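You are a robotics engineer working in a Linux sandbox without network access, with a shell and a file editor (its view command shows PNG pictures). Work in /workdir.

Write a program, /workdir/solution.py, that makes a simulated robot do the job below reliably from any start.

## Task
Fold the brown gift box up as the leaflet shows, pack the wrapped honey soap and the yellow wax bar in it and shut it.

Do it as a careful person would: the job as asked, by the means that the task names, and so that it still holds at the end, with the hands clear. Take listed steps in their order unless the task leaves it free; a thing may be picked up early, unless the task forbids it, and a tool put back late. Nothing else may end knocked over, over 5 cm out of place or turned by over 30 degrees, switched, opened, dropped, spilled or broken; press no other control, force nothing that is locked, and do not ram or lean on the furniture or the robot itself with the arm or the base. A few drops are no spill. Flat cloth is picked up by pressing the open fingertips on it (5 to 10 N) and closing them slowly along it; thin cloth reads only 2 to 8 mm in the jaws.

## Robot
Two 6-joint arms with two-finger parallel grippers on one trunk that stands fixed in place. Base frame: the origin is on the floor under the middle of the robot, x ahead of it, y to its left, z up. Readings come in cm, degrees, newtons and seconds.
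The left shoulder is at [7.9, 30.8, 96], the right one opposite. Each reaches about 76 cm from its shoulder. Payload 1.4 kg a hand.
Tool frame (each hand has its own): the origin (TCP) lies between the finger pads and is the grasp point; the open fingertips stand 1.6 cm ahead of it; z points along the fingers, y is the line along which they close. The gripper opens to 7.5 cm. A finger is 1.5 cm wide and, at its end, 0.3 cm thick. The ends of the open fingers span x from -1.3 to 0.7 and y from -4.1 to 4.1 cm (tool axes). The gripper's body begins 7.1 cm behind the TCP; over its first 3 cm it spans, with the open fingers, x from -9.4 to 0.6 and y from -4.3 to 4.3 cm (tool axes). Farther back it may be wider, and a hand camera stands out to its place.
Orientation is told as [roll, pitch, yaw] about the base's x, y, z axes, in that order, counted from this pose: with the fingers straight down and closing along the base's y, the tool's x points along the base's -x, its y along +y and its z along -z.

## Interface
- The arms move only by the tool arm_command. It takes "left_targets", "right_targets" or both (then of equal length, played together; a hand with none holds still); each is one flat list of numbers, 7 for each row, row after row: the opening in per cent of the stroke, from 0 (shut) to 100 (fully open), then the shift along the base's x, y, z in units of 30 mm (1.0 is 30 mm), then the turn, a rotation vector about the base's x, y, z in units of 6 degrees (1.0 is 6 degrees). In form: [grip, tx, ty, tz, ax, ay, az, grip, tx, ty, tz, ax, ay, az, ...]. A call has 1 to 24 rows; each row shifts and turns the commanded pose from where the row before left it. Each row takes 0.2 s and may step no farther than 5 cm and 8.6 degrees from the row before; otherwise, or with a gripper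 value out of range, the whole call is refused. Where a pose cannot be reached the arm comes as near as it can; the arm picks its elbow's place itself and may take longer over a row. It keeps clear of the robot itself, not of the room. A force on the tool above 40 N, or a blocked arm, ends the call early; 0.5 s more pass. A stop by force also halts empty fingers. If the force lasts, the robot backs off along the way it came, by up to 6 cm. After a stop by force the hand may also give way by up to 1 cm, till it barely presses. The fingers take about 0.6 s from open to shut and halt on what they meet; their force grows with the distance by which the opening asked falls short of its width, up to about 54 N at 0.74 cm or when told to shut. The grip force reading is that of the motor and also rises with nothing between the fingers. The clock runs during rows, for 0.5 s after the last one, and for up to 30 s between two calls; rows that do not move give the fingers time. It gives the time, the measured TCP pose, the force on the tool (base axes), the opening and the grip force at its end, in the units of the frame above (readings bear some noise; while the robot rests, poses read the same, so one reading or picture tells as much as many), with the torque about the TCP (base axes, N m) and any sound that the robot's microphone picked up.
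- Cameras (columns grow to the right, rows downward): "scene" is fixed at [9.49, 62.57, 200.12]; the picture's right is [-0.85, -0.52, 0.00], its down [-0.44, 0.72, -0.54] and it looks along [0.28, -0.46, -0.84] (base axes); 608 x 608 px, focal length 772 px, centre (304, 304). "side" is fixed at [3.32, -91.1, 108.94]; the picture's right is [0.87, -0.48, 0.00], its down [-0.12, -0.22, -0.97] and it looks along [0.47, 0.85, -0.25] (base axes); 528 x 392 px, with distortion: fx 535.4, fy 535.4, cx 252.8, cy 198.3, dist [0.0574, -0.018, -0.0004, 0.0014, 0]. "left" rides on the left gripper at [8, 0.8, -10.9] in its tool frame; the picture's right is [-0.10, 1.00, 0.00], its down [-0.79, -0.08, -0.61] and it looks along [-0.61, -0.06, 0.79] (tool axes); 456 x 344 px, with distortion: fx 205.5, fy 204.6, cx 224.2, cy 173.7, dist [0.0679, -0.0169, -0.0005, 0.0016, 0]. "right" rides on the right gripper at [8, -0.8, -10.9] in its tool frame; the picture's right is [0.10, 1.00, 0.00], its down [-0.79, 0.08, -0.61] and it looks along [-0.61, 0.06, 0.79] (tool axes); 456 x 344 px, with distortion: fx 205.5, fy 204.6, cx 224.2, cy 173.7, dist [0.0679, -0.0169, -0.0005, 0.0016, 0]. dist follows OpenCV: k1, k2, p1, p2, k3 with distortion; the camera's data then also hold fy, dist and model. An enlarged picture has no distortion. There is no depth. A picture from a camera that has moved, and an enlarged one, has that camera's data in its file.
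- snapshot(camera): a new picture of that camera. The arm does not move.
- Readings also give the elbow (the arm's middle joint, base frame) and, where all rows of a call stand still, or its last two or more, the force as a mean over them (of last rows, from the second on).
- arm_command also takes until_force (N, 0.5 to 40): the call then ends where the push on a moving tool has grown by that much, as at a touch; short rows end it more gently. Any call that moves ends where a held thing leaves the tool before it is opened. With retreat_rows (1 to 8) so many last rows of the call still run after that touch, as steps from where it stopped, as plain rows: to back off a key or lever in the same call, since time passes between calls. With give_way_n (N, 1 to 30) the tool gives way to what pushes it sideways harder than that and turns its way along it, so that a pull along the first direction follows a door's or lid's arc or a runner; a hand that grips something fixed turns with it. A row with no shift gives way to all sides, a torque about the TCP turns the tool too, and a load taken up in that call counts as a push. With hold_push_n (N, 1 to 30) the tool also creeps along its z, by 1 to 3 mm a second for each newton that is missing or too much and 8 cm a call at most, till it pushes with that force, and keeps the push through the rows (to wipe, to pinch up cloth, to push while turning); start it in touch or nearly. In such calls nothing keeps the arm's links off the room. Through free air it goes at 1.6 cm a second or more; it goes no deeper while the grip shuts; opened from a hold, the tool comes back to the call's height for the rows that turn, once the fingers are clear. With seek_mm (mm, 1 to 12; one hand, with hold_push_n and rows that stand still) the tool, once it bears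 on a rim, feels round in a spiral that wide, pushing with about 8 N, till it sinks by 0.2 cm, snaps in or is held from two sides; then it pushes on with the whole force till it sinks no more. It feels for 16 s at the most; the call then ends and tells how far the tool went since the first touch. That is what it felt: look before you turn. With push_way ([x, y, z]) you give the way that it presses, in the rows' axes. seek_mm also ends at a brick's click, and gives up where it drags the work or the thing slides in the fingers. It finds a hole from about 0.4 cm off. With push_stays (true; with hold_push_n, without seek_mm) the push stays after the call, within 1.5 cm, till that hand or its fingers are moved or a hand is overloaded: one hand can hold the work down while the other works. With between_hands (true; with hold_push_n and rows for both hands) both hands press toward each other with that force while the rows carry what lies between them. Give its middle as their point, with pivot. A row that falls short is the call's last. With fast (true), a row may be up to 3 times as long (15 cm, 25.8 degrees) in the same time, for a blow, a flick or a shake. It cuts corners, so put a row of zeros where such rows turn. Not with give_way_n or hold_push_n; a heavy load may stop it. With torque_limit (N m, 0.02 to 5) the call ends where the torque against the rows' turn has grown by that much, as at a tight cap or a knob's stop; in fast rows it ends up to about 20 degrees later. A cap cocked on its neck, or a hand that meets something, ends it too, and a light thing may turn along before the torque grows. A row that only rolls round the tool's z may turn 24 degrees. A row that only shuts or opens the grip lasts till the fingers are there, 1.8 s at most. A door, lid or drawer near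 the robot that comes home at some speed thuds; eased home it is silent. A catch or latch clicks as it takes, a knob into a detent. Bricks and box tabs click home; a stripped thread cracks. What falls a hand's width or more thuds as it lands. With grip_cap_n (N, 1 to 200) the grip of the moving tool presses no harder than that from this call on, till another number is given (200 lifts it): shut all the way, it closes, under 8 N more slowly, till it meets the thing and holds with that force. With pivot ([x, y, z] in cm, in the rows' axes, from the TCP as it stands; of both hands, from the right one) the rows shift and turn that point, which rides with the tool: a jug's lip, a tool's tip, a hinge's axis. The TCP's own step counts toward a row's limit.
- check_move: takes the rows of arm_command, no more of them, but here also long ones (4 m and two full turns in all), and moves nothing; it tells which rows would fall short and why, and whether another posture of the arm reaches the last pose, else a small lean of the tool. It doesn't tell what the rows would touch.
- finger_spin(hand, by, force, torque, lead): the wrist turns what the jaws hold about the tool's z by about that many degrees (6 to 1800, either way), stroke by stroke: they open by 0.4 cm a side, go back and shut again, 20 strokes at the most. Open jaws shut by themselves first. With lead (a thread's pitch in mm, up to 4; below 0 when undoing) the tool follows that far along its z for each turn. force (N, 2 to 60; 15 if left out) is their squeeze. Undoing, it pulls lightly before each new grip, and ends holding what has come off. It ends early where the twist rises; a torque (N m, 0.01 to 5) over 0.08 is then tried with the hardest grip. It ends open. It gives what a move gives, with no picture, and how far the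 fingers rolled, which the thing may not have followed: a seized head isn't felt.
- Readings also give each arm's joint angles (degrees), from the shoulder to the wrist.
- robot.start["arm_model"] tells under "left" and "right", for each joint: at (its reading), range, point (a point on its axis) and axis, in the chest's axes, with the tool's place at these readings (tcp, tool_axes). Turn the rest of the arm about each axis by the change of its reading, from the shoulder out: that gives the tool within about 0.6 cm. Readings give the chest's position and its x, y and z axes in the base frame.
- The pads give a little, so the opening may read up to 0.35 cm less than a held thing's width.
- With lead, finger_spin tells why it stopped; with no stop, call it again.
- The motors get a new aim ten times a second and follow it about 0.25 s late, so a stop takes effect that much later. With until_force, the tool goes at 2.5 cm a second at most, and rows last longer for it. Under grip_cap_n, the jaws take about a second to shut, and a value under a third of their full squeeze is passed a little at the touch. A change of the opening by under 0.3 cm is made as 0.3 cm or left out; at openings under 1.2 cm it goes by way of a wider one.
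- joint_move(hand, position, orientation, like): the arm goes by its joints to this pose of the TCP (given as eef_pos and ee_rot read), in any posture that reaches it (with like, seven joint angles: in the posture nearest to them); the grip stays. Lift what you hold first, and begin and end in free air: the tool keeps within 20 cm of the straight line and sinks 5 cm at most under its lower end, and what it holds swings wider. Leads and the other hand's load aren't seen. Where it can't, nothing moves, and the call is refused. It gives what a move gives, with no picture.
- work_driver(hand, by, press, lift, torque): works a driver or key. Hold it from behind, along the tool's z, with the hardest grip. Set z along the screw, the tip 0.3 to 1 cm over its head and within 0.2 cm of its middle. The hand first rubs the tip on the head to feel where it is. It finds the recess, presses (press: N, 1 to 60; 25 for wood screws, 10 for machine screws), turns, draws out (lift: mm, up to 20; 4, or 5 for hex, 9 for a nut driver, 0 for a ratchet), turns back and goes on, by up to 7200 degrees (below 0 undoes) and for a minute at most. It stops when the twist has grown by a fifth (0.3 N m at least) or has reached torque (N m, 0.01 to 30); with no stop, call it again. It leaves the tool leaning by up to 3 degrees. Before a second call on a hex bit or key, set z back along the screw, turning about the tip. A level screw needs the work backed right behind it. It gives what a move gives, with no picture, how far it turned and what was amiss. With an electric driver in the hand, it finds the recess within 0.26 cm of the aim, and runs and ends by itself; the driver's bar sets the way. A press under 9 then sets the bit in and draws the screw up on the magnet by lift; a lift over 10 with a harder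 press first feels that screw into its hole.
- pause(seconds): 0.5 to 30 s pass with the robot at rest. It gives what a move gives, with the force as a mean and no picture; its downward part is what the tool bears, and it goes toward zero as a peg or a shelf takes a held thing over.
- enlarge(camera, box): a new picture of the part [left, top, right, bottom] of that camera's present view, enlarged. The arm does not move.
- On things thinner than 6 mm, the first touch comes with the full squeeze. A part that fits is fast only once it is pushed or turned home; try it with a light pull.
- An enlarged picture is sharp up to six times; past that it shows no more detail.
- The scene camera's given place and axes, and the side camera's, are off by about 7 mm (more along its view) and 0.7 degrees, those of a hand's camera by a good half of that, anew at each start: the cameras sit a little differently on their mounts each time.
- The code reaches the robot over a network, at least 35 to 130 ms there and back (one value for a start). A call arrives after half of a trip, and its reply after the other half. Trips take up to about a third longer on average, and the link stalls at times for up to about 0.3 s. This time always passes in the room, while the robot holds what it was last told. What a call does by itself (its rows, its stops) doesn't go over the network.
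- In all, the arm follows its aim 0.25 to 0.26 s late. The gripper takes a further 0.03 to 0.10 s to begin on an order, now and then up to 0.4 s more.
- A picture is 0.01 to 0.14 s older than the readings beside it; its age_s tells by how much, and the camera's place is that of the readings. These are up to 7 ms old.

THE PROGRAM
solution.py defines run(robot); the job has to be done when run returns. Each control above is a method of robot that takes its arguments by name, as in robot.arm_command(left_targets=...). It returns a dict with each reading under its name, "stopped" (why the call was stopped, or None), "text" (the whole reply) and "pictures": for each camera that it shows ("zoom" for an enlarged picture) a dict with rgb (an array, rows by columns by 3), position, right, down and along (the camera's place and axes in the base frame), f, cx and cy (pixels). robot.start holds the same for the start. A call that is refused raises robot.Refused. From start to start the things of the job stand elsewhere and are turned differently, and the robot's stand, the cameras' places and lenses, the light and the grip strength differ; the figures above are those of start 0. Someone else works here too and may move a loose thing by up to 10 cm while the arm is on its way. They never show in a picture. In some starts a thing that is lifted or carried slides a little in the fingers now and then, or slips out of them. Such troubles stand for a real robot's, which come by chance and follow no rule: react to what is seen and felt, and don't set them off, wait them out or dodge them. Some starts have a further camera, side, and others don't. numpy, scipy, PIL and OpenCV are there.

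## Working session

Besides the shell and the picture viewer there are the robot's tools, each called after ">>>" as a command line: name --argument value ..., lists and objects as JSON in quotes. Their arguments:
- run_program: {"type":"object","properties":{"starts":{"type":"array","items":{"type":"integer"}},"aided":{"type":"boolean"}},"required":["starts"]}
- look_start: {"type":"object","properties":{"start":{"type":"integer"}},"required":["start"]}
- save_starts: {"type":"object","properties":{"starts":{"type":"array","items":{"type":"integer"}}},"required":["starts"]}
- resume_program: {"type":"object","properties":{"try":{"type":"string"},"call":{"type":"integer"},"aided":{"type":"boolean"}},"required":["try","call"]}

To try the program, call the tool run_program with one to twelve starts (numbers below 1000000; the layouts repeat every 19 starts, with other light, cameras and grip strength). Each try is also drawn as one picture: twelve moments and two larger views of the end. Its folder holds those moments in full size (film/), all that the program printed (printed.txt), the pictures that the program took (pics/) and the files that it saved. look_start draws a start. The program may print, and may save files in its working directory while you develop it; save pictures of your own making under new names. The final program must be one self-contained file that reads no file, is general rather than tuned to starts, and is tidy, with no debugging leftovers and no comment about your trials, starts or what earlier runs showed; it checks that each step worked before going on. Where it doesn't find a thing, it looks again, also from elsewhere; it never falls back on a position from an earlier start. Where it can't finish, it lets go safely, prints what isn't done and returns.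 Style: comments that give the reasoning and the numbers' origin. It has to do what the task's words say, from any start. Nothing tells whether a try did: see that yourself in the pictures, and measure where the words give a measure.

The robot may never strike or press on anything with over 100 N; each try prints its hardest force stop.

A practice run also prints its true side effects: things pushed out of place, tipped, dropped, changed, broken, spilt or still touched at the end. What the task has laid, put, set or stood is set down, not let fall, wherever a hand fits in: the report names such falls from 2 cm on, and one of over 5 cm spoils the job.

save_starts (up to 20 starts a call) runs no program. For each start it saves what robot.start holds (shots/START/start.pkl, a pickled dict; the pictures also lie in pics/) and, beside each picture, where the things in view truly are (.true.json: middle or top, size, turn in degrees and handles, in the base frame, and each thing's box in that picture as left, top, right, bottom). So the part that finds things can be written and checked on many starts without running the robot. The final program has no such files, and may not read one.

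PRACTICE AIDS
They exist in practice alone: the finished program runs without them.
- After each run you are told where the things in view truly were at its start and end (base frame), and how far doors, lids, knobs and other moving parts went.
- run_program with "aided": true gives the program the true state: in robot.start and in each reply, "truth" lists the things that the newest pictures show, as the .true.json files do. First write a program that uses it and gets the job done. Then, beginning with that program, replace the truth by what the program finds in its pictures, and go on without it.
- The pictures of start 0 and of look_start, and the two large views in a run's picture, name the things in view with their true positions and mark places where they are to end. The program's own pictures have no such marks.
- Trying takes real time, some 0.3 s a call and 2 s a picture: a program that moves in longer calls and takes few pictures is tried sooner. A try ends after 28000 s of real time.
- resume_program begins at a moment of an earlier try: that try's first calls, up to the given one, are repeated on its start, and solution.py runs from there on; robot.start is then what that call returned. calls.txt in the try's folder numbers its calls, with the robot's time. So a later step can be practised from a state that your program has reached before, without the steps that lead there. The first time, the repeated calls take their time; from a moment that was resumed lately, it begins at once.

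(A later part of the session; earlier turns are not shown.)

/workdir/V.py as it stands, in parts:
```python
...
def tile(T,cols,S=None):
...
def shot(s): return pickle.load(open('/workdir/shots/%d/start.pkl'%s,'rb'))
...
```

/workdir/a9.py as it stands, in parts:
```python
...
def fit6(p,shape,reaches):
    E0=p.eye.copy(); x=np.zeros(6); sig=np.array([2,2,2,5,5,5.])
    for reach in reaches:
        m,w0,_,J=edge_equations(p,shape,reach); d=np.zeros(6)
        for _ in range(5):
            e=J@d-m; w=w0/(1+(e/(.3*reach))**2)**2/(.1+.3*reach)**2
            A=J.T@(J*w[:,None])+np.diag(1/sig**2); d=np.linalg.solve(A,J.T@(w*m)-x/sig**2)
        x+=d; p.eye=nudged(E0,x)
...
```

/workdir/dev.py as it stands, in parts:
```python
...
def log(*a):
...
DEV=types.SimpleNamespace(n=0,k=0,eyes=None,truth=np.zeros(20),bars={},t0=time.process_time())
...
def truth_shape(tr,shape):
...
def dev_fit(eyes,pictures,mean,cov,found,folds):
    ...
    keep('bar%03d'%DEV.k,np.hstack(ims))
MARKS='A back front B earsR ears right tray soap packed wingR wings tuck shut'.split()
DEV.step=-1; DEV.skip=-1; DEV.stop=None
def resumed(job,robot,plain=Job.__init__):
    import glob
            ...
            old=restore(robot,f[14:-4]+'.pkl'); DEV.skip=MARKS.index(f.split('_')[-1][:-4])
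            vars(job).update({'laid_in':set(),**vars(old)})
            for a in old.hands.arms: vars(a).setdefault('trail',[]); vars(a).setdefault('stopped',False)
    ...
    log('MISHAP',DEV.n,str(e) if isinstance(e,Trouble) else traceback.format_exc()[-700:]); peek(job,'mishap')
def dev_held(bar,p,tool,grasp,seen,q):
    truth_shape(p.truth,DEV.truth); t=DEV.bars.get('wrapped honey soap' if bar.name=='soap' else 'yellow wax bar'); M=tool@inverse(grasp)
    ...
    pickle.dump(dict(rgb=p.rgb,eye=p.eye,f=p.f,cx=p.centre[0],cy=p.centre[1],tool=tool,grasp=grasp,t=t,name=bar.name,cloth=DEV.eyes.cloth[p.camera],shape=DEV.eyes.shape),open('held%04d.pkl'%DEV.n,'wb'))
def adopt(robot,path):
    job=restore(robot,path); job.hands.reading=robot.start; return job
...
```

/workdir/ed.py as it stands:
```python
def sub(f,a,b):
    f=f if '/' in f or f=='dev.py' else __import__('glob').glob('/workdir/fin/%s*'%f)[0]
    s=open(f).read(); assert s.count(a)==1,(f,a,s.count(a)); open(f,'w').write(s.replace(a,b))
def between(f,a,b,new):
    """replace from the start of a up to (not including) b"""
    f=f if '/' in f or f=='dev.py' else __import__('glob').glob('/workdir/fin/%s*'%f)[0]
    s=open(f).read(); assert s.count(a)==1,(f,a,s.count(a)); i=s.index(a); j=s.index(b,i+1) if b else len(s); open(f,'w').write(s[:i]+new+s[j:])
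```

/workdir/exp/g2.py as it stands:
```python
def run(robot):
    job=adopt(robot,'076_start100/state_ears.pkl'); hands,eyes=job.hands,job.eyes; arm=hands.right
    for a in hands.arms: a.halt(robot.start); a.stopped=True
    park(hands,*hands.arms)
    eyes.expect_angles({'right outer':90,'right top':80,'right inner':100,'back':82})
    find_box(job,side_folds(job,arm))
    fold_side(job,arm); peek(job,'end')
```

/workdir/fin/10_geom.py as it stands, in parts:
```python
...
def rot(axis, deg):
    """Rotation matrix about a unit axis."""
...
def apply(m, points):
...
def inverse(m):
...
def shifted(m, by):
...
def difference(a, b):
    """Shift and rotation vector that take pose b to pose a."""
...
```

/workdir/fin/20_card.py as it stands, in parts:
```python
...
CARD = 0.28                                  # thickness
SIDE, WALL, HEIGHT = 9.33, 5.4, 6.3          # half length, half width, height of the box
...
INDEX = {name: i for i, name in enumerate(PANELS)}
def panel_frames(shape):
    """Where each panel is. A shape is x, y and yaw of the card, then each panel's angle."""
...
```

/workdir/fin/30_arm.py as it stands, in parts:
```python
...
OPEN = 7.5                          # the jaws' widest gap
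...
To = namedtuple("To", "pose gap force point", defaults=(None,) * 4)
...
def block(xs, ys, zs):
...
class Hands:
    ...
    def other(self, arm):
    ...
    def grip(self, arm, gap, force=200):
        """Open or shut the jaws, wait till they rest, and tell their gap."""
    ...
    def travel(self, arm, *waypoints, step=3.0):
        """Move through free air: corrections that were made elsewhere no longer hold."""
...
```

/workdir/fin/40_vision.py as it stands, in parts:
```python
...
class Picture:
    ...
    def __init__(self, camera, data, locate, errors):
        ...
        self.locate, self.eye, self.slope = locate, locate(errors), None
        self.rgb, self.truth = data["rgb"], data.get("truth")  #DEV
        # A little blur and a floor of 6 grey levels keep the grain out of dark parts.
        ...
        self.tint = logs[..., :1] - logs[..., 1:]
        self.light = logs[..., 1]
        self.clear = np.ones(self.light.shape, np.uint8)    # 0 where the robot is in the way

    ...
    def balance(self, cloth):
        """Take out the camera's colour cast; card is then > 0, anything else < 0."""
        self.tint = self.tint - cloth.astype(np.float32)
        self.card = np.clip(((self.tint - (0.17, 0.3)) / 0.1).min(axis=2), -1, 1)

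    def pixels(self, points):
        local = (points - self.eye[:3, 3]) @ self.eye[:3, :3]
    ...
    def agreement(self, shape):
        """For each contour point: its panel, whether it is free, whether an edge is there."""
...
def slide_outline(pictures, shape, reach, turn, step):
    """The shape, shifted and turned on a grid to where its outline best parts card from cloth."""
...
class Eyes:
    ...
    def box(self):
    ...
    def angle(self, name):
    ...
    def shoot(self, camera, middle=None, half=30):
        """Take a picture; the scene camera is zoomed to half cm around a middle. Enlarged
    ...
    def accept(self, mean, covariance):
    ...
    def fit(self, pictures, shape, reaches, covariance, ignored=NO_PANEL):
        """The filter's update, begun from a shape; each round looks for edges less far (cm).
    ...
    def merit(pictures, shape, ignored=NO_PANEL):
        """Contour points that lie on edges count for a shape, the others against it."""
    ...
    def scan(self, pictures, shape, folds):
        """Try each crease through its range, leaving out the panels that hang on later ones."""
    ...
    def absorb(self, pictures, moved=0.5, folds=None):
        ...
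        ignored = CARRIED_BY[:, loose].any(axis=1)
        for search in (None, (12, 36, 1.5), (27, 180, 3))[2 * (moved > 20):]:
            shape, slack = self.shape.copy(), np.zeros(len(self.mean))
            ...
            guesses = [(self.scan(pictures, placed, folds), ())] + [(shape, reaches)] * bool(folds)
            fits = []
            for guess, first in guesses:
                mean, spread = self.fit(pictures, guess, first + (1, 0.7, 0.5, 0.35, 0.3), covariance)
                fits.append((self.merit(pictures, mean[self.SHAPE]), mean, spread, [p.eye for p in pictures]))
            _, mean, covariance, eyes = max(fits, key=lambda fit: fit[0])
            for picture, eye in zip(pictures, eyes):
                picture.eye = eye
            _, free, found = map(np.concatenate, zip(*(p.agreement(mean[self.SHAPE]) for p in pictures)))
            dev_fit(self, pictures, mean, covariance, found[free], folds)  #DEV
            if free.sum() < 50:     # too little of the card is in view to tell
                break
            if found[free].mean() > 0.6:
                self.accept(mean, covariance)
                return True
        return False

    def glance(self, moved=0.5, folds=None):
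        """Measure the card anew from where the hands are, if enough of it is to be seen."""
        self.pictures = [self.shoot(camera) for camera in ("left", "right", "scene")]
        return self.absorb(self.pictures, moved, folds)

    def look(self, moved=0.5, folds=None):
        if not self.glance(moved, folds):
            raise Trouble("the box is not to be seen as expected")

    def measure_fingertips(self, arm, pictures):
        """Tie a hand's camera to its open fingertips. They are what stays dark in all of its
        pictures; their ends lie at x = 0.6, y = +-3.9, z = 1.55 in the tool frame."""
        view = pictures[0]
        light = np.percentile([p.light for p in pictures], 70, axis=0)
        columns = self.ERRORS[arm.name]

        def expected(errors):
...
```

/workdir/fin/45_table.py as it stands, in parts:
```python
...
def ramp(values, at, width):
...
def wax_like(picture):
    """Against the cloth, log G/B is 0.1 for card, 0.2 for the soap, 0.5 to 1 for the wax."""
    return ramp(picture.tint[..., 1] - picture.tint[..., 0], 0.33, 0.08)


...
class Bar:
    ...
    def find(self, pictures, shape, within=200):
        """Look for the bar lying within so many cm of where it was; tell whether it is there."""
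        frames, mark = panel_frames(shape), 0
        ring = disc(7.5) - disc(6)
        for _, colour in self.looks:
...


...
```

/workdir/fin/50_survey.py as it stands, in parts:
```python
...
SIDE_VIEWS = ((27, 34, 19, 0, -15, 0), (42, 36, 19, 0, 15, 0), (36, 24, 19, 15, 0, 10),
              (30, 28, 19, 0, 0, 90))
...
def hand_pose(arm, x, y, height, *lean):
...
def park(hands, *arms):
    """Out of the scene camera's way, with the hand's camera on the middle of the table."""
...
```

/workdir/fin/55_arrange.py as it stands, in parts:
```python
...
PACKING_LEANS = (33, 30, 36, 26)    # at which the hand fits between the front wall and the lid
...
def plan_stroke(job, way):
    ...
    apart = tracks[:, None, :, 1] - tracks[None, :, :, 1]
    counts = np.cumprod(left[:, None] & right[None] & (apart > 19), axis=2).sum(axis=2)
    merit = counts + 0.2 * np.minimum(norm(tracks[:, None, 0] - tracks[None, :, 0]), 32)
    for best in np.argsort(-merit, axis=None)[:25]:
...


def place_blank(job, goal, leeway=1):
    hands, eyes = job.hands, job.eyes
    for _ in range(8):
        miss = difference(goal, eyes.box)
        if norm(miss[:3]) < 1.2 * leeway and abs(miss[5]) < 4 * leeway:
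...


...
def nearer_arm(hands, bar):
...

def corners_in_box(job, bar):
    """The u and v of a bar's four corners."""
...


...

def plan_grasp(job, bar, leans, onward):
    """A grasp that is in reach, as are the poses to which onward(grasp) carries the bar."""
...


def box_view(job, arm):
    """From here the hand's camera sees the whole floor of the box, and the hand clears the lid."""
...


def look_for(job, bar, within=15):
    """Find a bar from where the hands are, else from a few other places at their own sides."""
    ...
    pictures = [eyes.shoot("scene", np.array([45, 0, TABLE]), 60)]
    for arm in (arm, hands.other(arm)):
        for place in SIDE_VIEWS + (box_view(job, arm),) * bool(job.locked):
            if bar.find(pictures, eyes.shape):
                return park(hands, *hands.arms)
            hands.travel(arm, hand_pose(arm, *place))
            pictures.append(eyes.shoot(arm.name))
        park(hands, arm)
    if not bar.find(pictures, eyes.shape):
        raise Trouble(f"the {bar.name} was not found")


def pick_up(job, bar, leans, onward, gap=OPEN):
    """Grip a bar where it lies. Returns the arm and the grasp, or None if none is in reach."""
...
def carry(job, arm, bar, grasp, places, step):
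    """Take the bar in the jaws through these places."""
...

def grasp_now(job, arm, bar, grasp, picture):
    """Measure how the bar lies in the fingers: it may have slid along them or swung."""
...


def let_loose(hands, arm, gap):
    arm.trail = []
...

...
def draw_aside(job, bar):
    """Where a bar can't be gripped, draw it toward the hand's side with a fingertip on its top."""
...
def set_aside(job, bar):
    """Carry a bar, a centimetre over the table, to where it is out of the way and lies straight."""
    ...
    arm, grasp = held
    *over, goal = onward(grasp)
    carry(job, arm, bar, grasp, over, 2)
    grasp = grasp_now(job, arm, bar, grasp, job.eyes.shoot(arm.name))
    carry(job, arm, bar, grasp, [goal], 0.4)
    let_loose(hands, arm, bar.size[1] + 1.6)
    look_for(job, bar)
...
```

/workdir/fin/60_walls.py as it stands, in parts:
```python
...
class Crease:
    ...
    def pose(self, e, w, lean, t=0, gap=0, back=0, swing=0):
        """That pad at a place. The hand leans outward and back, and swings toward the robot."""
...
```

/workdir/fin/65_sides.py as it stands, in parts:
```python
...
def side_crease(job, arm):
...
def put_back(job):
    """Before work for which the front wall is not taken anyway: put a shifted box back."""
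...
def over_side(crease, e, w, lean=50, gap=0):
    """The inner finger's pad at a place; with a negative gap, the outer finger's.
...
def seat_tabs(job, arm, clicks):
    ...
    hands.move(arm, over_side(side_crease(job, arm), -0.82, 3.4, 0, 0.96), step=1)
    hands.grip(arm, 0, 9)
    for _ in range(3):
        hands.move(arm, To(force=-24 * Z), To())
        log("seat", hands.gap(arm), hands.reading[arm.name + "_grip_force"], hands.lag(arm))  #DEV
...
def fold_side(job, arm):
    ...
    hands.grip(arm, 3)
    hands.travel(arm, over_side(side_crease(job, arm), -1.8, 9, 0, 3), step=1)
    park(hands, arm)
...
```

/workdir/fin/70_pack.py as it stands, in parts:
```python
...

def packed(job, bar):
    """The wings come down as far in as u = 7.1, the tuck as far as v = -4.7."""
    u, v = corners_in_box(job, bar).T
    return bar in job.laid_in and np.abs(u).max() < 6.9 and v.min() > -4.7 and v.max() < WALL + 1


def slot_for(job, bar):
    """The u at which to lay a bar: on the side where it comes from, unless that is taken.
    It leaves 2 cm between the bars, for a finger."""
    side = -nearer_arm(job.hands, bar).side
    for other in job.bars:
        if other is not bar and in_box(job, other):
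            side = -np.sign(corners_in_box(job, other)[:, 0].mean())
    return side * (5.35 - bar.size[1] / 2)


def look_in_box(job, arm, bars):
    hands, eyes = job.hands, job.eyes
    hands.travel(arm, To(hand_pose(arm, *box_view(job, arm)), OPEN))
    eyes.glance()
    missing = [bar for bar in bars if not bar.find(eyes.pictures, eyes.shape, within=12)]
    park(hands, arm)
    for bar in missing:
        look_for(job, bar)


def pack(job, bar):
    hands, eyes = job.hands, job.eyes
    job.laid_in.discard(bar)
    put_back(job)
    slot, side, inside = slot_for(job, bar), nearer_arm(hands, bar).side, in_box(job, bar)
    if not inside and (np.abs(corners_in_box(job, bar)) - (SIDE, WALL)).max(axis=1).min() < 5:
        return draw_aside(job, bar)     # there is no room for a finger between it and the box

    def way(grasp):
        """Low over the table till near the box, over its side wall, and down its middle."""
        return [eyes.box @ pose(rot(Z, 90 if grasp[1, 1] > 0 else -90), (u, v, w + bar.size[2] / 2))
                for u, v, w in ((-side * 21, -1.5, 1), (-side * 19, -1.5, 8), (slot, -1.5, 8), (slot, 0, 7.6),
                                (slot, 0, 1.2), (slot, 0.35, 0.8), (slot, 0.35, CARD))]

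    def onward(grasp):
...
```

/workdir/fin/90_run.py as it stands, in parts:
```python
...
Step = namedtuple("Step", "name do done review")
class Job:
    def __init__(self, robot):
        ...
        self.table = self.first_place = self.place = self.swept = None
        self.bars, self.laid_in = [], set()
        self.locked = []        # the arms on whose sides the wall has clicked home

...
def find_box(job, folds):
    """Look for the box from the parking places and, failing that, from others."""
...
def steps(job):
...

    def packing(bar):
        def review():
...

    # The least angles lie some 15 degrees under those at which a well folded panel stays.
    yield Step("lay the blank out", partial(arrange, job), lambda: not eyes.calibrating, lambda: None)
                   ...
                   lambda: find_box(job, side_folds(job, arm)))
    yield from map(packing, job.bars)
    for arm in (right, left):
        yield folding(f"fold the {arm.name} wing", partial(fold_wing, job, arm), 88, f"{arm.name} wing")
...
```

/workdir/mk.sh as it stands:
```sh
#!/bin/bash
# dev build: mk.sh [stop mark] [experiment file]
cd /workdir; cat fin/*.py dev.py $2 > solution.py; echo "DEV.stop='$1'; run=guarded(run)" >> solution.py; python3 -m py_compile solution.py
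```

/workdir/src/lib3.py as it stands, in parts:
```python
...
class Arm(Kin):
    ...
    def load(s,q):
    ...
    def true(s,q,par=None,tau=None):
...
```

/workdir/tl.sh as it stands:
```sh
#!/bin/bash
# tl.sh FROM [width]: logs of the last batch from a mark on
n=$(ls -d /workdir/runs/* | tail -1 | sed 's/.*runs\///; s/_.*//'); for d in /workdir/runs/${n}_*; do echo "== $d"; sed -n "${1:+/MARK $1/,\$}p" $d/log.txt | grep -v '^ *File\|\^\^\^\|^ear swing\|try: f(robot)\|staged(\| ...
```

```bash
cd /workdir; cat > /tmp/e3.py <<'EOF'
from ed import *
sub('65','''    hands.grip(arm, 0, 9)
''','''    hands.grip(arm, 0.76)       # 0.15 short of the wall's thickness, at about 70 N per cm
''')
sub('65','over_side(side_crease(job, arm), -1.8, 9, 0, 3), step=1)','over_side(side_crease(job, arm), -1.8, 12, 0, 3), step=1)')
between('40','        for search in (None, (12, 36, 1.5), (27, 180, 3))','    def glance','''        fits = []
        for search in (None, (12, 36, 1.5), (27, 180, 3))[2 * (moved > 20):]:
            shape, slack = self.shape.copy(), np.zeros(len(self.mean))
            slack[:3] = np.array([1, 1, 3]) * (search[0] if search else moved)
            slack[self.SHAPE][3:] = self.sway
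            slack[self.SHAPE][3:][loose] = 40
            covariance = self.covariance + np.diag(slack ** 2)
            for name, (low, high) in folds.items():
                shape[3 + INDEX[name]] = np.clip(self.angle(name), low, high)
            if search:
                shape = slide_outline(pictures, shape, *search)
            reaches = (3.5, 3, 2.5, 2, 1.5, 1, 0.7)[0 if search or self.calibrating or moved > 1 else 3:]
            placed = self.fit(pictures, shape, reaches, covariance, ignored)[0][self.SHAPE]
            # Two guesses at the creases: as the scan has them, and as they were expected.
            for guess, first in [(self.scan(pictures, placed, folds), ())] + [(shape, reaches)] * bool(folds):
                mean, spread = self.fit(pictures, guess, first + (1, 0.7, 0.5, 0.35, 0.3), covariance)
                _, free, found = map(np.concatenate, zip(*(p.agreement(mean[self.SHAPE]) for p in pictures)))
                fits.append((self.merit(pictures, mean[self.SHAPE]), found[free], mean, spread,
                             [p.eye for p in pictures]))
            _, found, mean, covariance, eyes = max(fits, key=lambda fit: fit[0])
            for picture, eye in zip(pictures, eyes):
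                picture.eye = eye
            dev_fit(self, pictures, mean, covariance, found, folds)  #DEV
            if len(found) < 50:     # too little of the card is in view to tell
                return False
            if found.mean() > 0.8:  # a right fit has some 90 % of the free contour on edges
                break
        if found.mean() > 0.6:
            self.accept(mean, covariance)
        return found.mean() > 0.6

''')
EOF
python3 /tmp/e3.py; ./mk.sh x exp/g2.py; cat runs/076*/log.txt | grep -o '^fit[0-9]* c[0-9]* [a-z]* q[0-9.]*' | awk '{print $3, substr($4,2,3)}' | sort | uniq -c | awk '{printf "%s:%s=%s  ", $2,$3,$1}'
```

```text
l:0.0=12  l:0.1=3  l:0.2=1  l:0.6=1  l:0.7=1  l:0.8=6  l:0.9=6  lrs:0.0=1  lrs:0.2=1  lrs:0.6=1  lrs:0.7=4  lrs:0.8=49  lrs:0.9=212  r:0.0=1  r:0.2=1  r:0.4=1  r:0.7=4  r:0.8=1  r:0.9=1  s:0.0=3  s:0.1=2  s:0.2=2  s:0.5=2  s:0.7=6  s:0.8=2  s:0.9=6  
```

>>> resume_program --try "076_start100" --call 469 --aided true

```text
start 100: the program ran to its end; ended at 853 s after 89 calls; force stops 0; side effects: none; picture: runs/083_start100/film.png
truly, at the start (base frame, cm): brown gift box middle [55.5, 0.4, 74.1], turned 64.0 degrees; wrapped honey soap middle [54.9, 22.2, 75.0], turned 21.0 degrees; brown gift box inside top [55.1, 0.5, 74.3], turned 64.0 degrees; yellow wax bar middle [42.7, -31.6, 74.8], turned 129.0 degrees; brown gift box left inner wall middle [47.0, -17.1, 74.1], turned to 0.0 degrees (shut 90.0, open 0.0); brown gift box left wall top middle [48.5, -14.0, 74.1], turned to 0.0 degrees (shut 90.0, open 0.0); brown gift box left back ear middle [42.9, -6.2, 74.1], turned to 0.0 degrees (shut 90.0, open 0.0); brown gift box left lid wing middle [35.6, -1.7, 74.1], turned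 to 0.0 degrees (shut 90.0, open 0.0); brown gift box left outer wall middle [50.0, -10.9, 74.1], turned to -0.0 degrees (shut 90.0, open 0.0); brown gift box left front ear middle [58.1, -13.5, 74.1], turned to -0.0 degrees (shut 90.0, open 0.0); brown gift box back wall middle [47.8, 4.1, 74.1], turned to -0.0 degrees (shut 90.0, open 0.0); brown gift box lid middle [40.2, 7.8, 74.1], turned to -0.0 degrees (shut 90.0, open 0.0); brown gift box tuck flap middle [33.0, 11.3, 74.1], turned to -0.0 degrees (shut 90.0, open 0.0); brown gift box front wall middle [63.1, -3.3, 74.1], turned to 0.0 degrees (shut 90.0, open 0.0); brown gift box right lid wing middle [44.8, 17.2, 74.1], turned to 0.0 degrees (shut 90.0, open 0.0); brown gift box right back ear middle [52.9, 14.3, 74.1], turned to 0.0 degrees (shut 90.0, open 0.0)
truly, at the end (base frame, cm): brown gift box middle [36.6, 1.0, 74.1], turned -87.0 degrees; wrapped honey soap middle [38.6, 38.9, 75.0], turned 0.0 degrees; brown gift box inside top [37.0, 1.0, 74.3], turned -87.0 degrees; yellow wax bar middle [39.2, -38.3, 74.8], turned -180.0 degrees; brown gift box left inner wall middle [35.6, 20.4, 74.2], turned to -0.0 degrees (shut 90.0, open 0.0); brown gift box left lid wing middle [41.8, 11.8, 85.7], turned to 1.3 degrees (shut 90.0, open 0.0); brown gift box left wall top middle [35.8, 16.9, 74.2], turned to -0.0 degrees (shut 90.0, open 0.0); brown gift box right lid wing middle [42.9, -9.2, 85.7], turned to 1.4 degrees (shut 90.0, open 0.0); brown gift box left outer wall middle [36.0, 13.5, 74.2], turned to 0.1 degrees (shut 90.0, open 0.0); brown gift box right wall top middle [37.1, -8.0, 80.5], turned to 78.9 degrees (shut 90.0, open 0.0); brown gift box left front ear middle [33.0, 9.9, 77.3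], turned to 88.6 degrees (shut 90.0, open 0.0); brown gift box left back ear middle [39.3, 10.4, 77.2], turned to 83.2 degrees (shut 90.0, open 0.0); brown gift box right front ear middle [34.0, -8.2, 77.3], turned to 89.5 degrees (shut 90.0, open 0.0); brown gift box right outer wall middle [37.1, -8.4, 77.3], turned to 89.6 degrees (shut 90.0, open 0.0); brown gift box right inner wall middle [37.1, -7.6, 77.5], turned to 100.3 degrees (shut 90.0, open 0.0); brown gift box right back ear middle [40.2, -7.9, 77.2], turned to 89.5 degrees (shut 90.0, open 0.0)
truly, parts that move: brown gift box left inner wall turns from 90 (shut) to 0 (open) degrees: 0 at the start, 0 to 0 on the way, -0 at the end; brown gift box left wall top turns from 90 (shut) to 0 (open) degrees: 0 at the start, 0 to 0 on the way, -0 at the end; brown gift box left back ear turns from 90 (shut) to 0 (open) degrees: 0 at the start, 0 to 83.4 on the way, 83.2 at the end; brown gift box left lid wing turns from 90 (shut) to 0 (open) degrees: 0 at the start, 0 to 10.3 on the way, 1.3 at the end; brown gift box left outer wall turns from 90 (shut) to 0 (open) degrees: -0 at the start, -0 to 0.2 on the way, 0.1 at the end; brown gift box left front ear turns from 90 (shut) to 0 (open) degrees: -0 at the start, -0 to 88.8 on the way, 88.6 at the end; brown gift box back wall turns from 90 (shut) to 0 (open) degrees: -0 at the start, -0 to 91 on the way, 88.1 at the end; brown gift box lid turns from 90 (shut) to 0 (open) degrees: -0 at the start, -0 to 1.5 on the way, 0.5 at the end
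```

```bash
cd /workdir; ./tl.sh "" 170
```

```text
== /workdir/runs/083_start100
recount left -0.1 0.0 0.1
recount right -0.1 0.0 -0.1
fit120 c419 lrs q0.96/521 box 37.7 0.5 -89 front=83 back=78 Rou=51[51] Rto=22[42] Rin=161[64]
fit121 c435 lrs q0.88/375 box 37.8 0.5 -89 front=88[87] back=81[81] Rto=20[42] Rin=163[64]
  lag 437 r 12.0 -3.0 4.7 | 0.4 0.1 -0.8
  lag 442 r 5.8 -3.0 4.0 | -0.6 -0.0 0.6
PEEK die 447 37.0 0.9 -89.0 0.0 front=87 back=81 Rto=63 Rin=101 Lbaea=83
die gap 0.82
seat 0.92 9.10 -0.2 0.1 0.6
PEEK seat 458 37.0 0.8 -89.0 0.0 front=87 back=82 Rto=72 Rin=108 Lbaea=83
seat 0.92 9.20 0.1 0.2 1.1
PEEK seat 463 37.0 0.8 -89.0 0.0 front=87 back=82 Rto=75 Rin=105 Lbaea=83
seat 0.92 10.10 0.2 0.2 0.2
PEEK seat 468 37.0 0.8 -89.0 0.0 front=87 back=82 Rto=76 Rin=104 Lbaea=83
seat 0.92 15.90 0.0 0.2 -0.4
PEEK seat 483 36.6 1.0 -86.0 0.0 front=86 back=88 Rto=80 Rin=101 Lbaea=83 Lwi=8
  >> 485 heard: click, click
seat 0.92 15.30 0.1 0.1 -0.3
fit122 c495 lrs q0.98/519 box 37.4 0.6 -87 front=88 back=86 Rbaea=78[90] Rto=66[79] Rin=112[100]
fit123 c498 lrs q0.98/517 box 37.4 0.6 -87 front=88 back=86 Rto=84[79]
PEEK end 501 36.6 1.0 -87.0 0.0 Rto=79 Rin=100 Lbaea=83
END calls 501 cpu 6
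```

```bash
cd /workdir; ls runs/076_start103/pics | sed -n '9,16p' | tr '\n' ' '; ls runs/076_start103/pics | wc -l; du -sh runs runs/076_start103; df -h /workdir | tail -1; head -8 runs/076_start103/calls.txt; cat runs/076_start103/pics/*zoom.json | head -c 600; nproc; free -g | head -2
```

```text
003_zoom.json 003_zoom.png 006_zoom.json 006_zoom.png 008_zoom.json 008_zoom.png 010_zoom.json 010_zoom.png 344
3.2G	runs
/dev/vda        252G  4.6G   77G   6% /
1 1.8 s arm_command
2 4.0 s arm_command
3 4.0 s enlarge
4 6.2 s arm_command
5 6.2 s enlarge
6 8.2 s arm_command
7 8.3 s enlarge
8 10.1 s arm_command
{"position": [18.79, 73.91, 139.95], "right": [-0.9721, -0.2346, 0.0], "down": [-0.1474, 0.6109, -0.7779], "along": [0.1825, -0.7561, -0.6284], "f": 517.3, "cx": 339.1, "cy": 293.4, "age_s": 0.068}{"position": [27.02, 22.01, 101.07], "right": [0.7625, 0.6464, 0.0255], "down": [0.3818, -0.4815, 0.7889], "along": [0.5222, -0.5918, -0.614], "f": 214.0, "cx": 225.4, "cy": 174.8, "age_s": 0.048}{"position": [28.17, 9.95, 99.54], "right": [0.1011, 0.9343, -0.3417], "down": [0.7854, 0.1359, 0.6039], "along": [0.6107, -0.3294, -0.7201], "f": 214.0, "cx": 225.4, "cy": 174.8, "age_s": 0.029}{"position":2
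               total        used        free      shared  buff/cache   available
Mem:               3           0           3           0           0           3
```

>>> save_starts --starts '[200,201,202,203,204,205,206,207,208,209,210,211,212,213,214,215,216,217,218,219]'

```text
shots/200: start.pkl, pics/000_scene.true.json, pics/000_right.true.json, pics/000_left.true.json, pics/000_side.true.json
shots/201: start.pkl, pics/000_scene.true.json, pics/000_right.true.json, pics/000_left.true.json, pics/000_side.true.json
shots/202: start.pkl, pics/000_scene.true.json, pics/000_right.true.json, pics/000_left.true.json, pics/000_side.true.json
shots/203: start.pkl, pics/000_scene.true.json, pics/000_right.true.json, pics/000_left.true.json, pics/000_side.true.json
shots/204: start.pkl, pics/000_scene.true.json, pics/000_right.true.json, pics/000_left.true.json, pics/000_side.true.json
shots/205: start.pkl, pics/000_scene.true.json, pics/000_right.true.json, pics/000_left.true.json, pics/000_side.true.json
shots/206: start.pkl, pics/000_scene.true.json, pics/000_right.true.json, pics/000_left.true.json, pics/000_side.true.json
shots/207: start.pkl, pics/000_scene.true.json, pics/000_right.true.json, pics/000_left.true.json, pics/000_side.true.json
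shots/208: start.pkl, pics/000_scene.true.json, pics/000_right.true.json, pics/000_left.true.json, pics/000_side.true.json
shots/209: start.pkl, pics/000_scene.true.json, pics/000_right.true.json, pics/000_left.true.json, pics/000_side.true.json
shots/210: start.pkl, pics/000_scene.true.json, pics/000_right.true.json, pics/000_left.true.json, pics/000_side.true.json
shots/211: start.pkl, pics/000_scene.true.json, pics/000_right.true.json, pics/000_left.true.json, pics/000_side.true.json
shots/212: start.pkl, pics/000_scene.true.json, pics/000_right.true.json, pics/000_left.true.json, pics/000_side.true.json
shots/213: start.pkl, pics/000_scene.true.json, pics/000_right.true.json, pics/000_left.true.json, pics/000_side.true.json
shots/214: start.pkl, pics/000_scene.true.json, pics/000_right.true.json, pics/000_left.true.json, pics/000_side.true.json
shots/215: start.pkl, pics/000_scene.true.json, pics/000_right.true.json, pics/000_left.true.json, pics/000_side.true.json
shots/216: start.pkl, pics/000_scene.true.json, pics/000_right.true.json, pics/000_left.true.json, pics/000_side.true.json
shots/217: start.pkl, pics/000_scene.true.json, pics/000_right.true.json, pics/000_left.true.json, pics/000_side.true.json
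shots/218: start.pkl, pics/000_scene.true.json, pics/000_right.true.json, pics/000_left.true.json, pics/000_side.true.json
shots/219: start.pkl, pics/000_scene.true.json, pics/000_right.true.json, pics/000_left.true.json, pics/000_side.true.json
```

```bash
cd /workdir; python3 - <<'EOF'
from V import *
T=[]
for s in range(200,220):
    d=shot(s)['pictures']
    for c in ('left','right'):
        im=d[c]['rgb'].copy(); cv2.putText(im,str(s)+c[0],(5,40),0,1.2,(255,0,0),3); T.append(im)
tile(T,8,190)
EOF
```

```text
(no output)
```

View /workdir/pics/sheet.png

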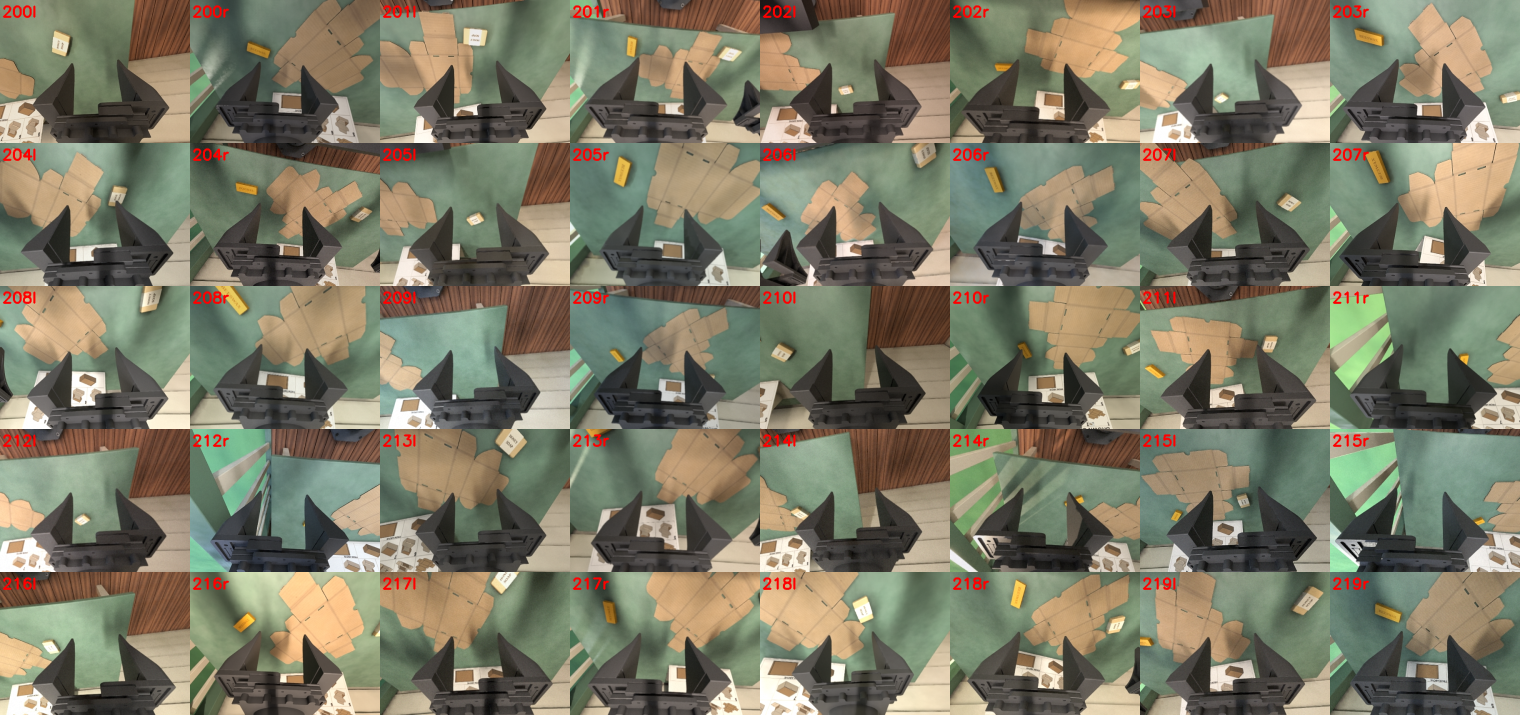

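```bash
cd /workdir; python3 - <<'EOF'
from V import *
T=[]
for s in range(200,220):
    d=shot(s)['pictures']; out=[]
    for c in ('left','right','scene'):
        im=d[c]['rgb']; 
        tr={t['name']:t for t in json.load(open(f'shots/{s}/pics/000_{c}.true.json'))['things']}
        out.append(c[0]+str(np.percentile(cv2.GaussianBlur(im,(0,0),1).reshape(-1,3),99.9,axis=0).astype(int)))
    print(s,*out)
print(tr['wrapped honey soap'])
EOF
```

```text
200 l[237 232 209] r[203 196 188] s[255 255 255]
201 l[255 252 242] r[242 237 230] s[255 255 255]
202 l[246 227 216] r[254 245 218] s[254 255 255]
203 l[255 255 255] r[255 251 244] s[255 255 255]
204 l[242 241 232] r[227 217 205] s[255 255 255]
205 l[251 240 231] r[233 237 226] s[237 250 237]
206 l[255 246 236] r[227 220 218] s[249 255 255]
207 l[219 210 195] r[255 247 234] s[255 255 255]
208 l[255 255 255] r[239 238 226] s[247 254 255]
209 l[255 255 255] r[209 213 209] s[248 253 250]
210 l[221 212 196] r[233 225 203] s[255 253 251]
211 l[253 229 208] r[239 243 211] s[253 250 245]
212 l[255 255 255] r[242 246 251] s[250 255 255]
213 l[225 218 206] r[229 215 201] s[247 246 246]
214 l[255 250 234] r[242 240 244] s[255 255 255]
215 l[224 222 218] r[248 252 248] s[247 248 249]
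216 l[255 255 255] r[255 248 223] s[255 255 255]
217 l[249 250 236] r[255 255 236] s[208 204 202]
218 l[255 255 255] r[255 249 226] s[254 254 250]
219 l[250 240 229] r[216 219 215] s[255 255 255]
{'name': 'wrapped honey soap', 'centre': [35.3, 37.8, 75.0], 'size': [7.8, 5.1, 2.1], 'yaw': 149.0, 'tilt': 0, 'foot_top_z': [74.0, 76.1], 'box': [114, 492, 189, 578]}
```

```bash
cd /workdir; for s in 100 101 102 103 104 105 106 107; do echo -n "$s: "; grep -h '^held' runs/076_start$s/log.txt | awk '{printf "[%s %s %s %s y%s t%s] ", $3,$5,$6,$7,$9,$11}'; echo; done; grep -l -i 'slip\|slid\|moved' runs/07[0-6]*/printed.txt | head; ls runs/076_start101 | grep -v 'jpg\|pkl\|key'
```

```text
100: [soap -1.3 -0.0 0.4 y-1 t1] [wax -0.6 0.7 0.3 y0 t0] 
101: [soap 0.1 -0.1 0.6 y-0 t1] [wax -0.1 0.5 0.5 y-0 t0] [soap -0.7 0.0 0.0 y1 t1] [soap -0.6 0.1 -0.1 y1 t0] [wax 0.1 0.4 0.2 y2 t0] [wax 0.4 0.2 0.2 y1 t0] 
102: [soap -0.6 0.0 0.3 y-2 t0] [wax -0.3 0.9 0.1 y-0 t1] [soap -0.2 0.3 -0.1 y-1 t0] [soap -0.2 0.3 -0.3 y-2 t1] [wax 0.2 0.4 0.1 y0 t1] [wax 0.4 0.5 -0.0 y0 t0] 
103: 
104: [soap 0.3 -0.8 0.3 y-1 t0] [wax -0.5 -0.2 0.1 y-1 t0] [soap -0.4 -0.6 -0.1 y-1 t1] [soap -0.3 -0.5 -0.8 y-1 t2] [wax -0.6 -0.3 0.1 y-0 t1] [wax -0.4 -0.2 0.0 y-0 t0] 
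105: [soap 0.4 -0.3 0.2 y-0 t0] [wax 0.8 0.6 0.1 y-0 t0] 
106: [soap 1.3 -1.0 0.2 y0 t1] [wax 0.6 -0.3 0.2 y-0 t0] [soap 1.1 -0.8 -0.0 y-2 t0] [soap 1.0 -0.7 -0.1 y-1 t0] [wax 1.0 -0.3 0.2 y-0 t1] [wax 1.4 -0.6 0.1 y-0 t1] 
107: [wax -0.4 0.3 0.2 y0 t1] [soap -0.4 -0.1 0.2 y-0 t0] [soap -0.4 -0.2 0.1 y-0 t0] [wax -0.4 -0.0 -0.1 y1 t0] [wax -0.4 0.1 -0.1 y1 t0] 
calls.txt
film
film.png
log.txt
pics
printed.txt
solution.py
```

```bash
cd /workdir; cat > /tmp/e4.py <<'EOF'
from ed import *
sub('40','''        self.light = logs[..., 1]
''','''        self.light, self.glare = logs[..., 1], logs[..., 0] > np.log(248)
''')
sub('40','''        self.tint = self.tint - cloth.astype(np.float32)
''','''        self.tint = self.tint - cloth.astype(np.float32)
        # Where red is at the top of its range, it is truly higher. Cloth is never that bright.
        self.tint += (self.glare * np.maximum(0.3 - self.tint[..., 0], 0))[..., None]
''')
sub('45','''    return ramp(picture.tint[..., 1] - picture.tint[..., 0], 0.33, 0.08)
''','''    yellow = picture.tint[..., 1] - picture.tint[..., 0]
    return ramp(yellow, 0.33, 0.08)
''')
sub('45','''        frames, mark = panel_frames(shape), 0
''','''        dev_find(self, pictures, shape, within)  #DEV
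        frames, mark = panel_frames(shape), 0
''')
sub('45','''        for _ in range(3):
            spot''','''        for _ in range(5):
            spot''')
sub('55','''    counts = np.cumprod(left[:, None] & right[None] & (apart > 19), axis=2).sum(axis=2)
''','''    # The fingers creep over the card, so a stroke of more than some 15 cm might leave it.
    counts = np.cumprod(left[:, None] & right[None] & (apart > 19), axis=2)[..., :14].sum(axis=2)
''')
sub('55','''    for _ in range(8):
        miss = difference(goal''','''    for _ in range(12):
        miss = difference(goal''')
between('55','def box_view(job, arm):','def look_for','''def peer_into_box(job, arm):
    """Pictures, among them one of the box's whole floor. For that the hand has to be turned,
    which it does beside the box, where its fins clear the lid."""
    x, y = job.eyes.box[0, 3] - 4.5, arm.side * job.eyes.box[1, 3]
    beside = hand_pose(arm, x, y + 27, 15, 8, 10, 85)
    job.hands.travel(arm, To(beside, OPEN), hand_pose(arm, x, y + 9, 12, 8, 10, 85))
    job.eyes.glance()
    job.hands.travel(arm, beside)
    park(job.hands, arm)
    return job.eyes.pictures


''')
between('55','    for arm in (arm, hands.other(arm)):\n        for place in SIDE_VIEWS','    if not bar.find(pictures, eyes.shape):','''    for arm in (arm, hands.other(arm)):
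        for place in SIDE_VIEWS:
            if bar.find(pictures, eyes.shape):
                return park(hands, *hands.arms)
            hands.travel(arm, hand_pose(arm, *place))
            pictures.append(eyes.shoot(arm.name))
        park(hands, arm)
        if job.locked:
            pictures += peer_into_box(job, arm)
''')
between('55','def grasp_now','def let_loose','')
between('55','    *over, goal = onward(grasp)','    let_loose(hands, arm, bar.size[1] + 1.6)','''    *over, goal = onward(grasp)
    carry(job, arm, bar, grasp, over, 2)
    carry(job, arm, bar, grasp, [goal], 0.4)
''')
between('55','def corners_in_box','def plan_grasp','''def corners(bar, place):
    """The first two coordinates of the bar's four corners."""
    return apply(place, block((-1, 1), (-1, 1), (0,)) * bar.size / 2)[:, :2]


def in_box(job, bar):
    middle = apply(inverse(job.eyes.box), bar.pose[:3, 3])
    return bool(job.locked) and (np.abs(middle[:2]) < (SIDE, WALL)).all()


''')
between('70','def packed(job, bar):',None,'''def packed(job, bar):
    """The wings come down as far in as u = 7.1, the tuck as far as v = -4.7."""
    if bar not in job.laid_in:
        return False
    u, v = corners(bar, job.laid_in[bar]).T
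    return np.abs(u).max() < 6.9 and v.min() > -4.7 and v.max() < WALL + 1


def slot_for(job, bar):
    """The u at which to lay a bar: on the side where it comes from, unless that is taken.
    It leaves 2 cm between the bars, for a finger."""
    taken = [place[0, 3] for other, place in job.laid_in.items() if other is not bar]
    return -np.sign(taken[0] if taken else nearer_arm(job.hands, bar).side) * (5.35 - bar.size[1] / 2)


def follow_box(job):
    for bar, place in job.laid_in.items():
        bar.pose = job.eyes.box @ place


def check_contents(job, arm):
    """See where the bars that were laid in lie now."""
    pictures = peer_into_box(job, arm)
    follow_box(job)
    for bar in list(job.laid_in):
        del job.laid_in[bar]
        if not bar.find(pictures, job.eyes.shape, within=12):
            look_for(job, bar)
        if in_box(job, bar):
            job.laid_in[bar] = inverse(job.eyes.box) @ bar.pose


def pack(job):
    """Lay the next bar in, or lay one again that lies badly."""
    hands, eyes = job.hands, job.eyes
    put_back(job)
    follow_box(job)
    bar = next(bar for bar in job.bars if not packed(job, bar))
    job.laid_in.pop(bar, None)
    slot, side, inside = slot_for(job, bar), nearer_arm(hands, bar).side, in_box(job, bar)
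    if not inside and (np.abs(corners(bar, inverse(eyes.box) @ bar.pose)) - (SIDE, WALL)).max(axis=1).min() < 5:
        return draw_aside(job, bar)     # there is no room for a finger between it and the box

    def way(grasp):
        """Low over the table till near the box, over its side wall, and down its middle."""
        return [eyes.box @ pose(rot(Z, 90 if grasp[1, 1] > 0 else -90), (u, v, w + bar.size[2] / 2))
                for u, v, w in ((-side * 21, -1.5, 1), (-side * 19, -1.5, 8.3), (slot, -1.5, 8.3), (slot, 0, 7.8),
                                (slot, 0, 1.2), (slot, 0.35, 0.8), (slot, 0.35, CARD))]

    def onward(grasp):
        return [shifted(bar.pose, Z)] + way(grasp)[4 * inside:]

    held = pick_up(job, bar, PACKING_LEANS, onward, bar.size[1] + 1.4 if inside else OPEN)
    if not held:
        return set_aside(job, bar)
    arm, grasp = held
    carry(job, arm, bar, grasp, onward(grasp)[:2], 2)
    if not inside:
        eyes.glance()       # someone may have moved the box meanwhile
        carry(job, arm, bar, grasp, way(grasp)[1:4], 2)
    carry(job, arm, bar, grasp, way(grasp)[4:6], 1)
    carry(job, arm, bar, grasp, way(grasp)[6:], 0.3)
    arm.trail = []
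    hands.grip(arm, bar.size[1] + 1)
    job.laid_in[bar] = inverse(eyes.box) @ bar.pose
    hands.travel(arm, *[place @ grasp for place in way(grasp)[4:0:-1]], step=1.5)
    check_contents(job, arm)
    eyes.look()


''')
sub('90','self.bars, self.laid_in = [], set()\n','self.bars = []\n        self.laid_in = {}       # the bars that are in the box, with their poses in its frame\n')
between('90','    def packing(bar):','    # The least angles','''    def find_bars():
        find_box(job, {})
        if job.laid_in:
            check_contents(job, left)
        for bar in job.bars:
            if bar not in job.laid_in:
                look_for(job, bar)

''')
sub('90','''    yield from map(packing, job.bars)
''','''    yield Step("pack the soap and the wax bar", partial(pack, job),
               lambda: all(packed(job, bar) for bar in job.bars), find_bars)
''')
sub('90','tries=5','tries=7')
sub('dev.py',"tray soap packed","tray packed")
sub('dev.py',"{'laid_in':set(),**vars(old)}","{**vars(old),'laid_in':dict(getattr(old,'laid_in',{}) or {})}")
between('dev.py','def dev_held','def adopt','''def dev_find(bar,pictures,shape,within):
    for p in pictures: truth_shape(p.truth,DEV.truth)
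    t=DEV.bars.get('wrapped honey soap' if bar.name=='soap' else 'yellow wax bar')
    ps=[dict(camera=p.camera,n=p.n,eye=p.eye,f=p.f,cx=p.centre[0],cy=p.centre[1],cloth=DEV.eyes.cloth[p.camera],clear=cv2.imencode('.png',p.clear)[1]) for p in pictures]
    DEV.k+=1; pickle.dump(dict(name=bar.name,pose=bar.pose,within=within,shape=shape.copy(),t=t,pics=ps,table=vars(bar.table),n=DEV.n),open('find%03d.pkl'%DEV.k,'wb'))
''')
sub('40','''        self.rgb, self.truth = data["rgb"], data.get("truth")  #DEV''','''        self.rgb, self.truth, self.n = data["rgb"], data.get("truth"), DEV.n  #DEV''')
EOF
python3 /tmp/e4.py; grep -n "corners" fin/*.py | head -20; ./mk.sh; tail -5 fin/70_pack.py
```

```text
fin/20_card.py:83:    for i, corners in enumerate(outlines):
fin/20_card.py:84:        following = np.roll(corners, -1, axis=0)
fin/20_card.py:85:        sense = np.sign(np.sum(corners[:, 0] * following[:, 1] - corners[:, 1] * following[:, 0]))
fin/20_card.py:86:        for a, b in zip(corners, following):
fin/45_table.py:170:            corners = spot + block((-3, 3), (-3, 3), (1,))
fin/45_table.py:171:            near = sorted((p for p in pictures if p.sample(p.clear, corners).sum() > 2),
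fin/55_arrange.py:126:def corners(bar, place):
fin/55_arrange.py:127:    """The first two coordinates of the bar's four corners."""
fin/70_pack.py:9:    u, v = corners(bar, job.laid_in[bar]).T
fin/70_pack.py:45:    if not inside and (np.abs(corners(bar, inverse(eyes.box) @ bar.pose)) - (SIDE, WALL)).max(axis=1).min() < 5:
    hands.travel(arm, *[place @ grasp for place in way(grasp)[4:0:-1]], step=1.5)
    check_contents(job, arm)
    eyes.look()
```

```bash
cd /workdir; sed -i 's/^def corners(bar, place)/def footprint(bar, place)/' fin/55_arrange.py; sed -i 's/corners(bar, /footprint(bar, /' fin/70_pack.py; ./mk.sh
```

```text
(no output)
```

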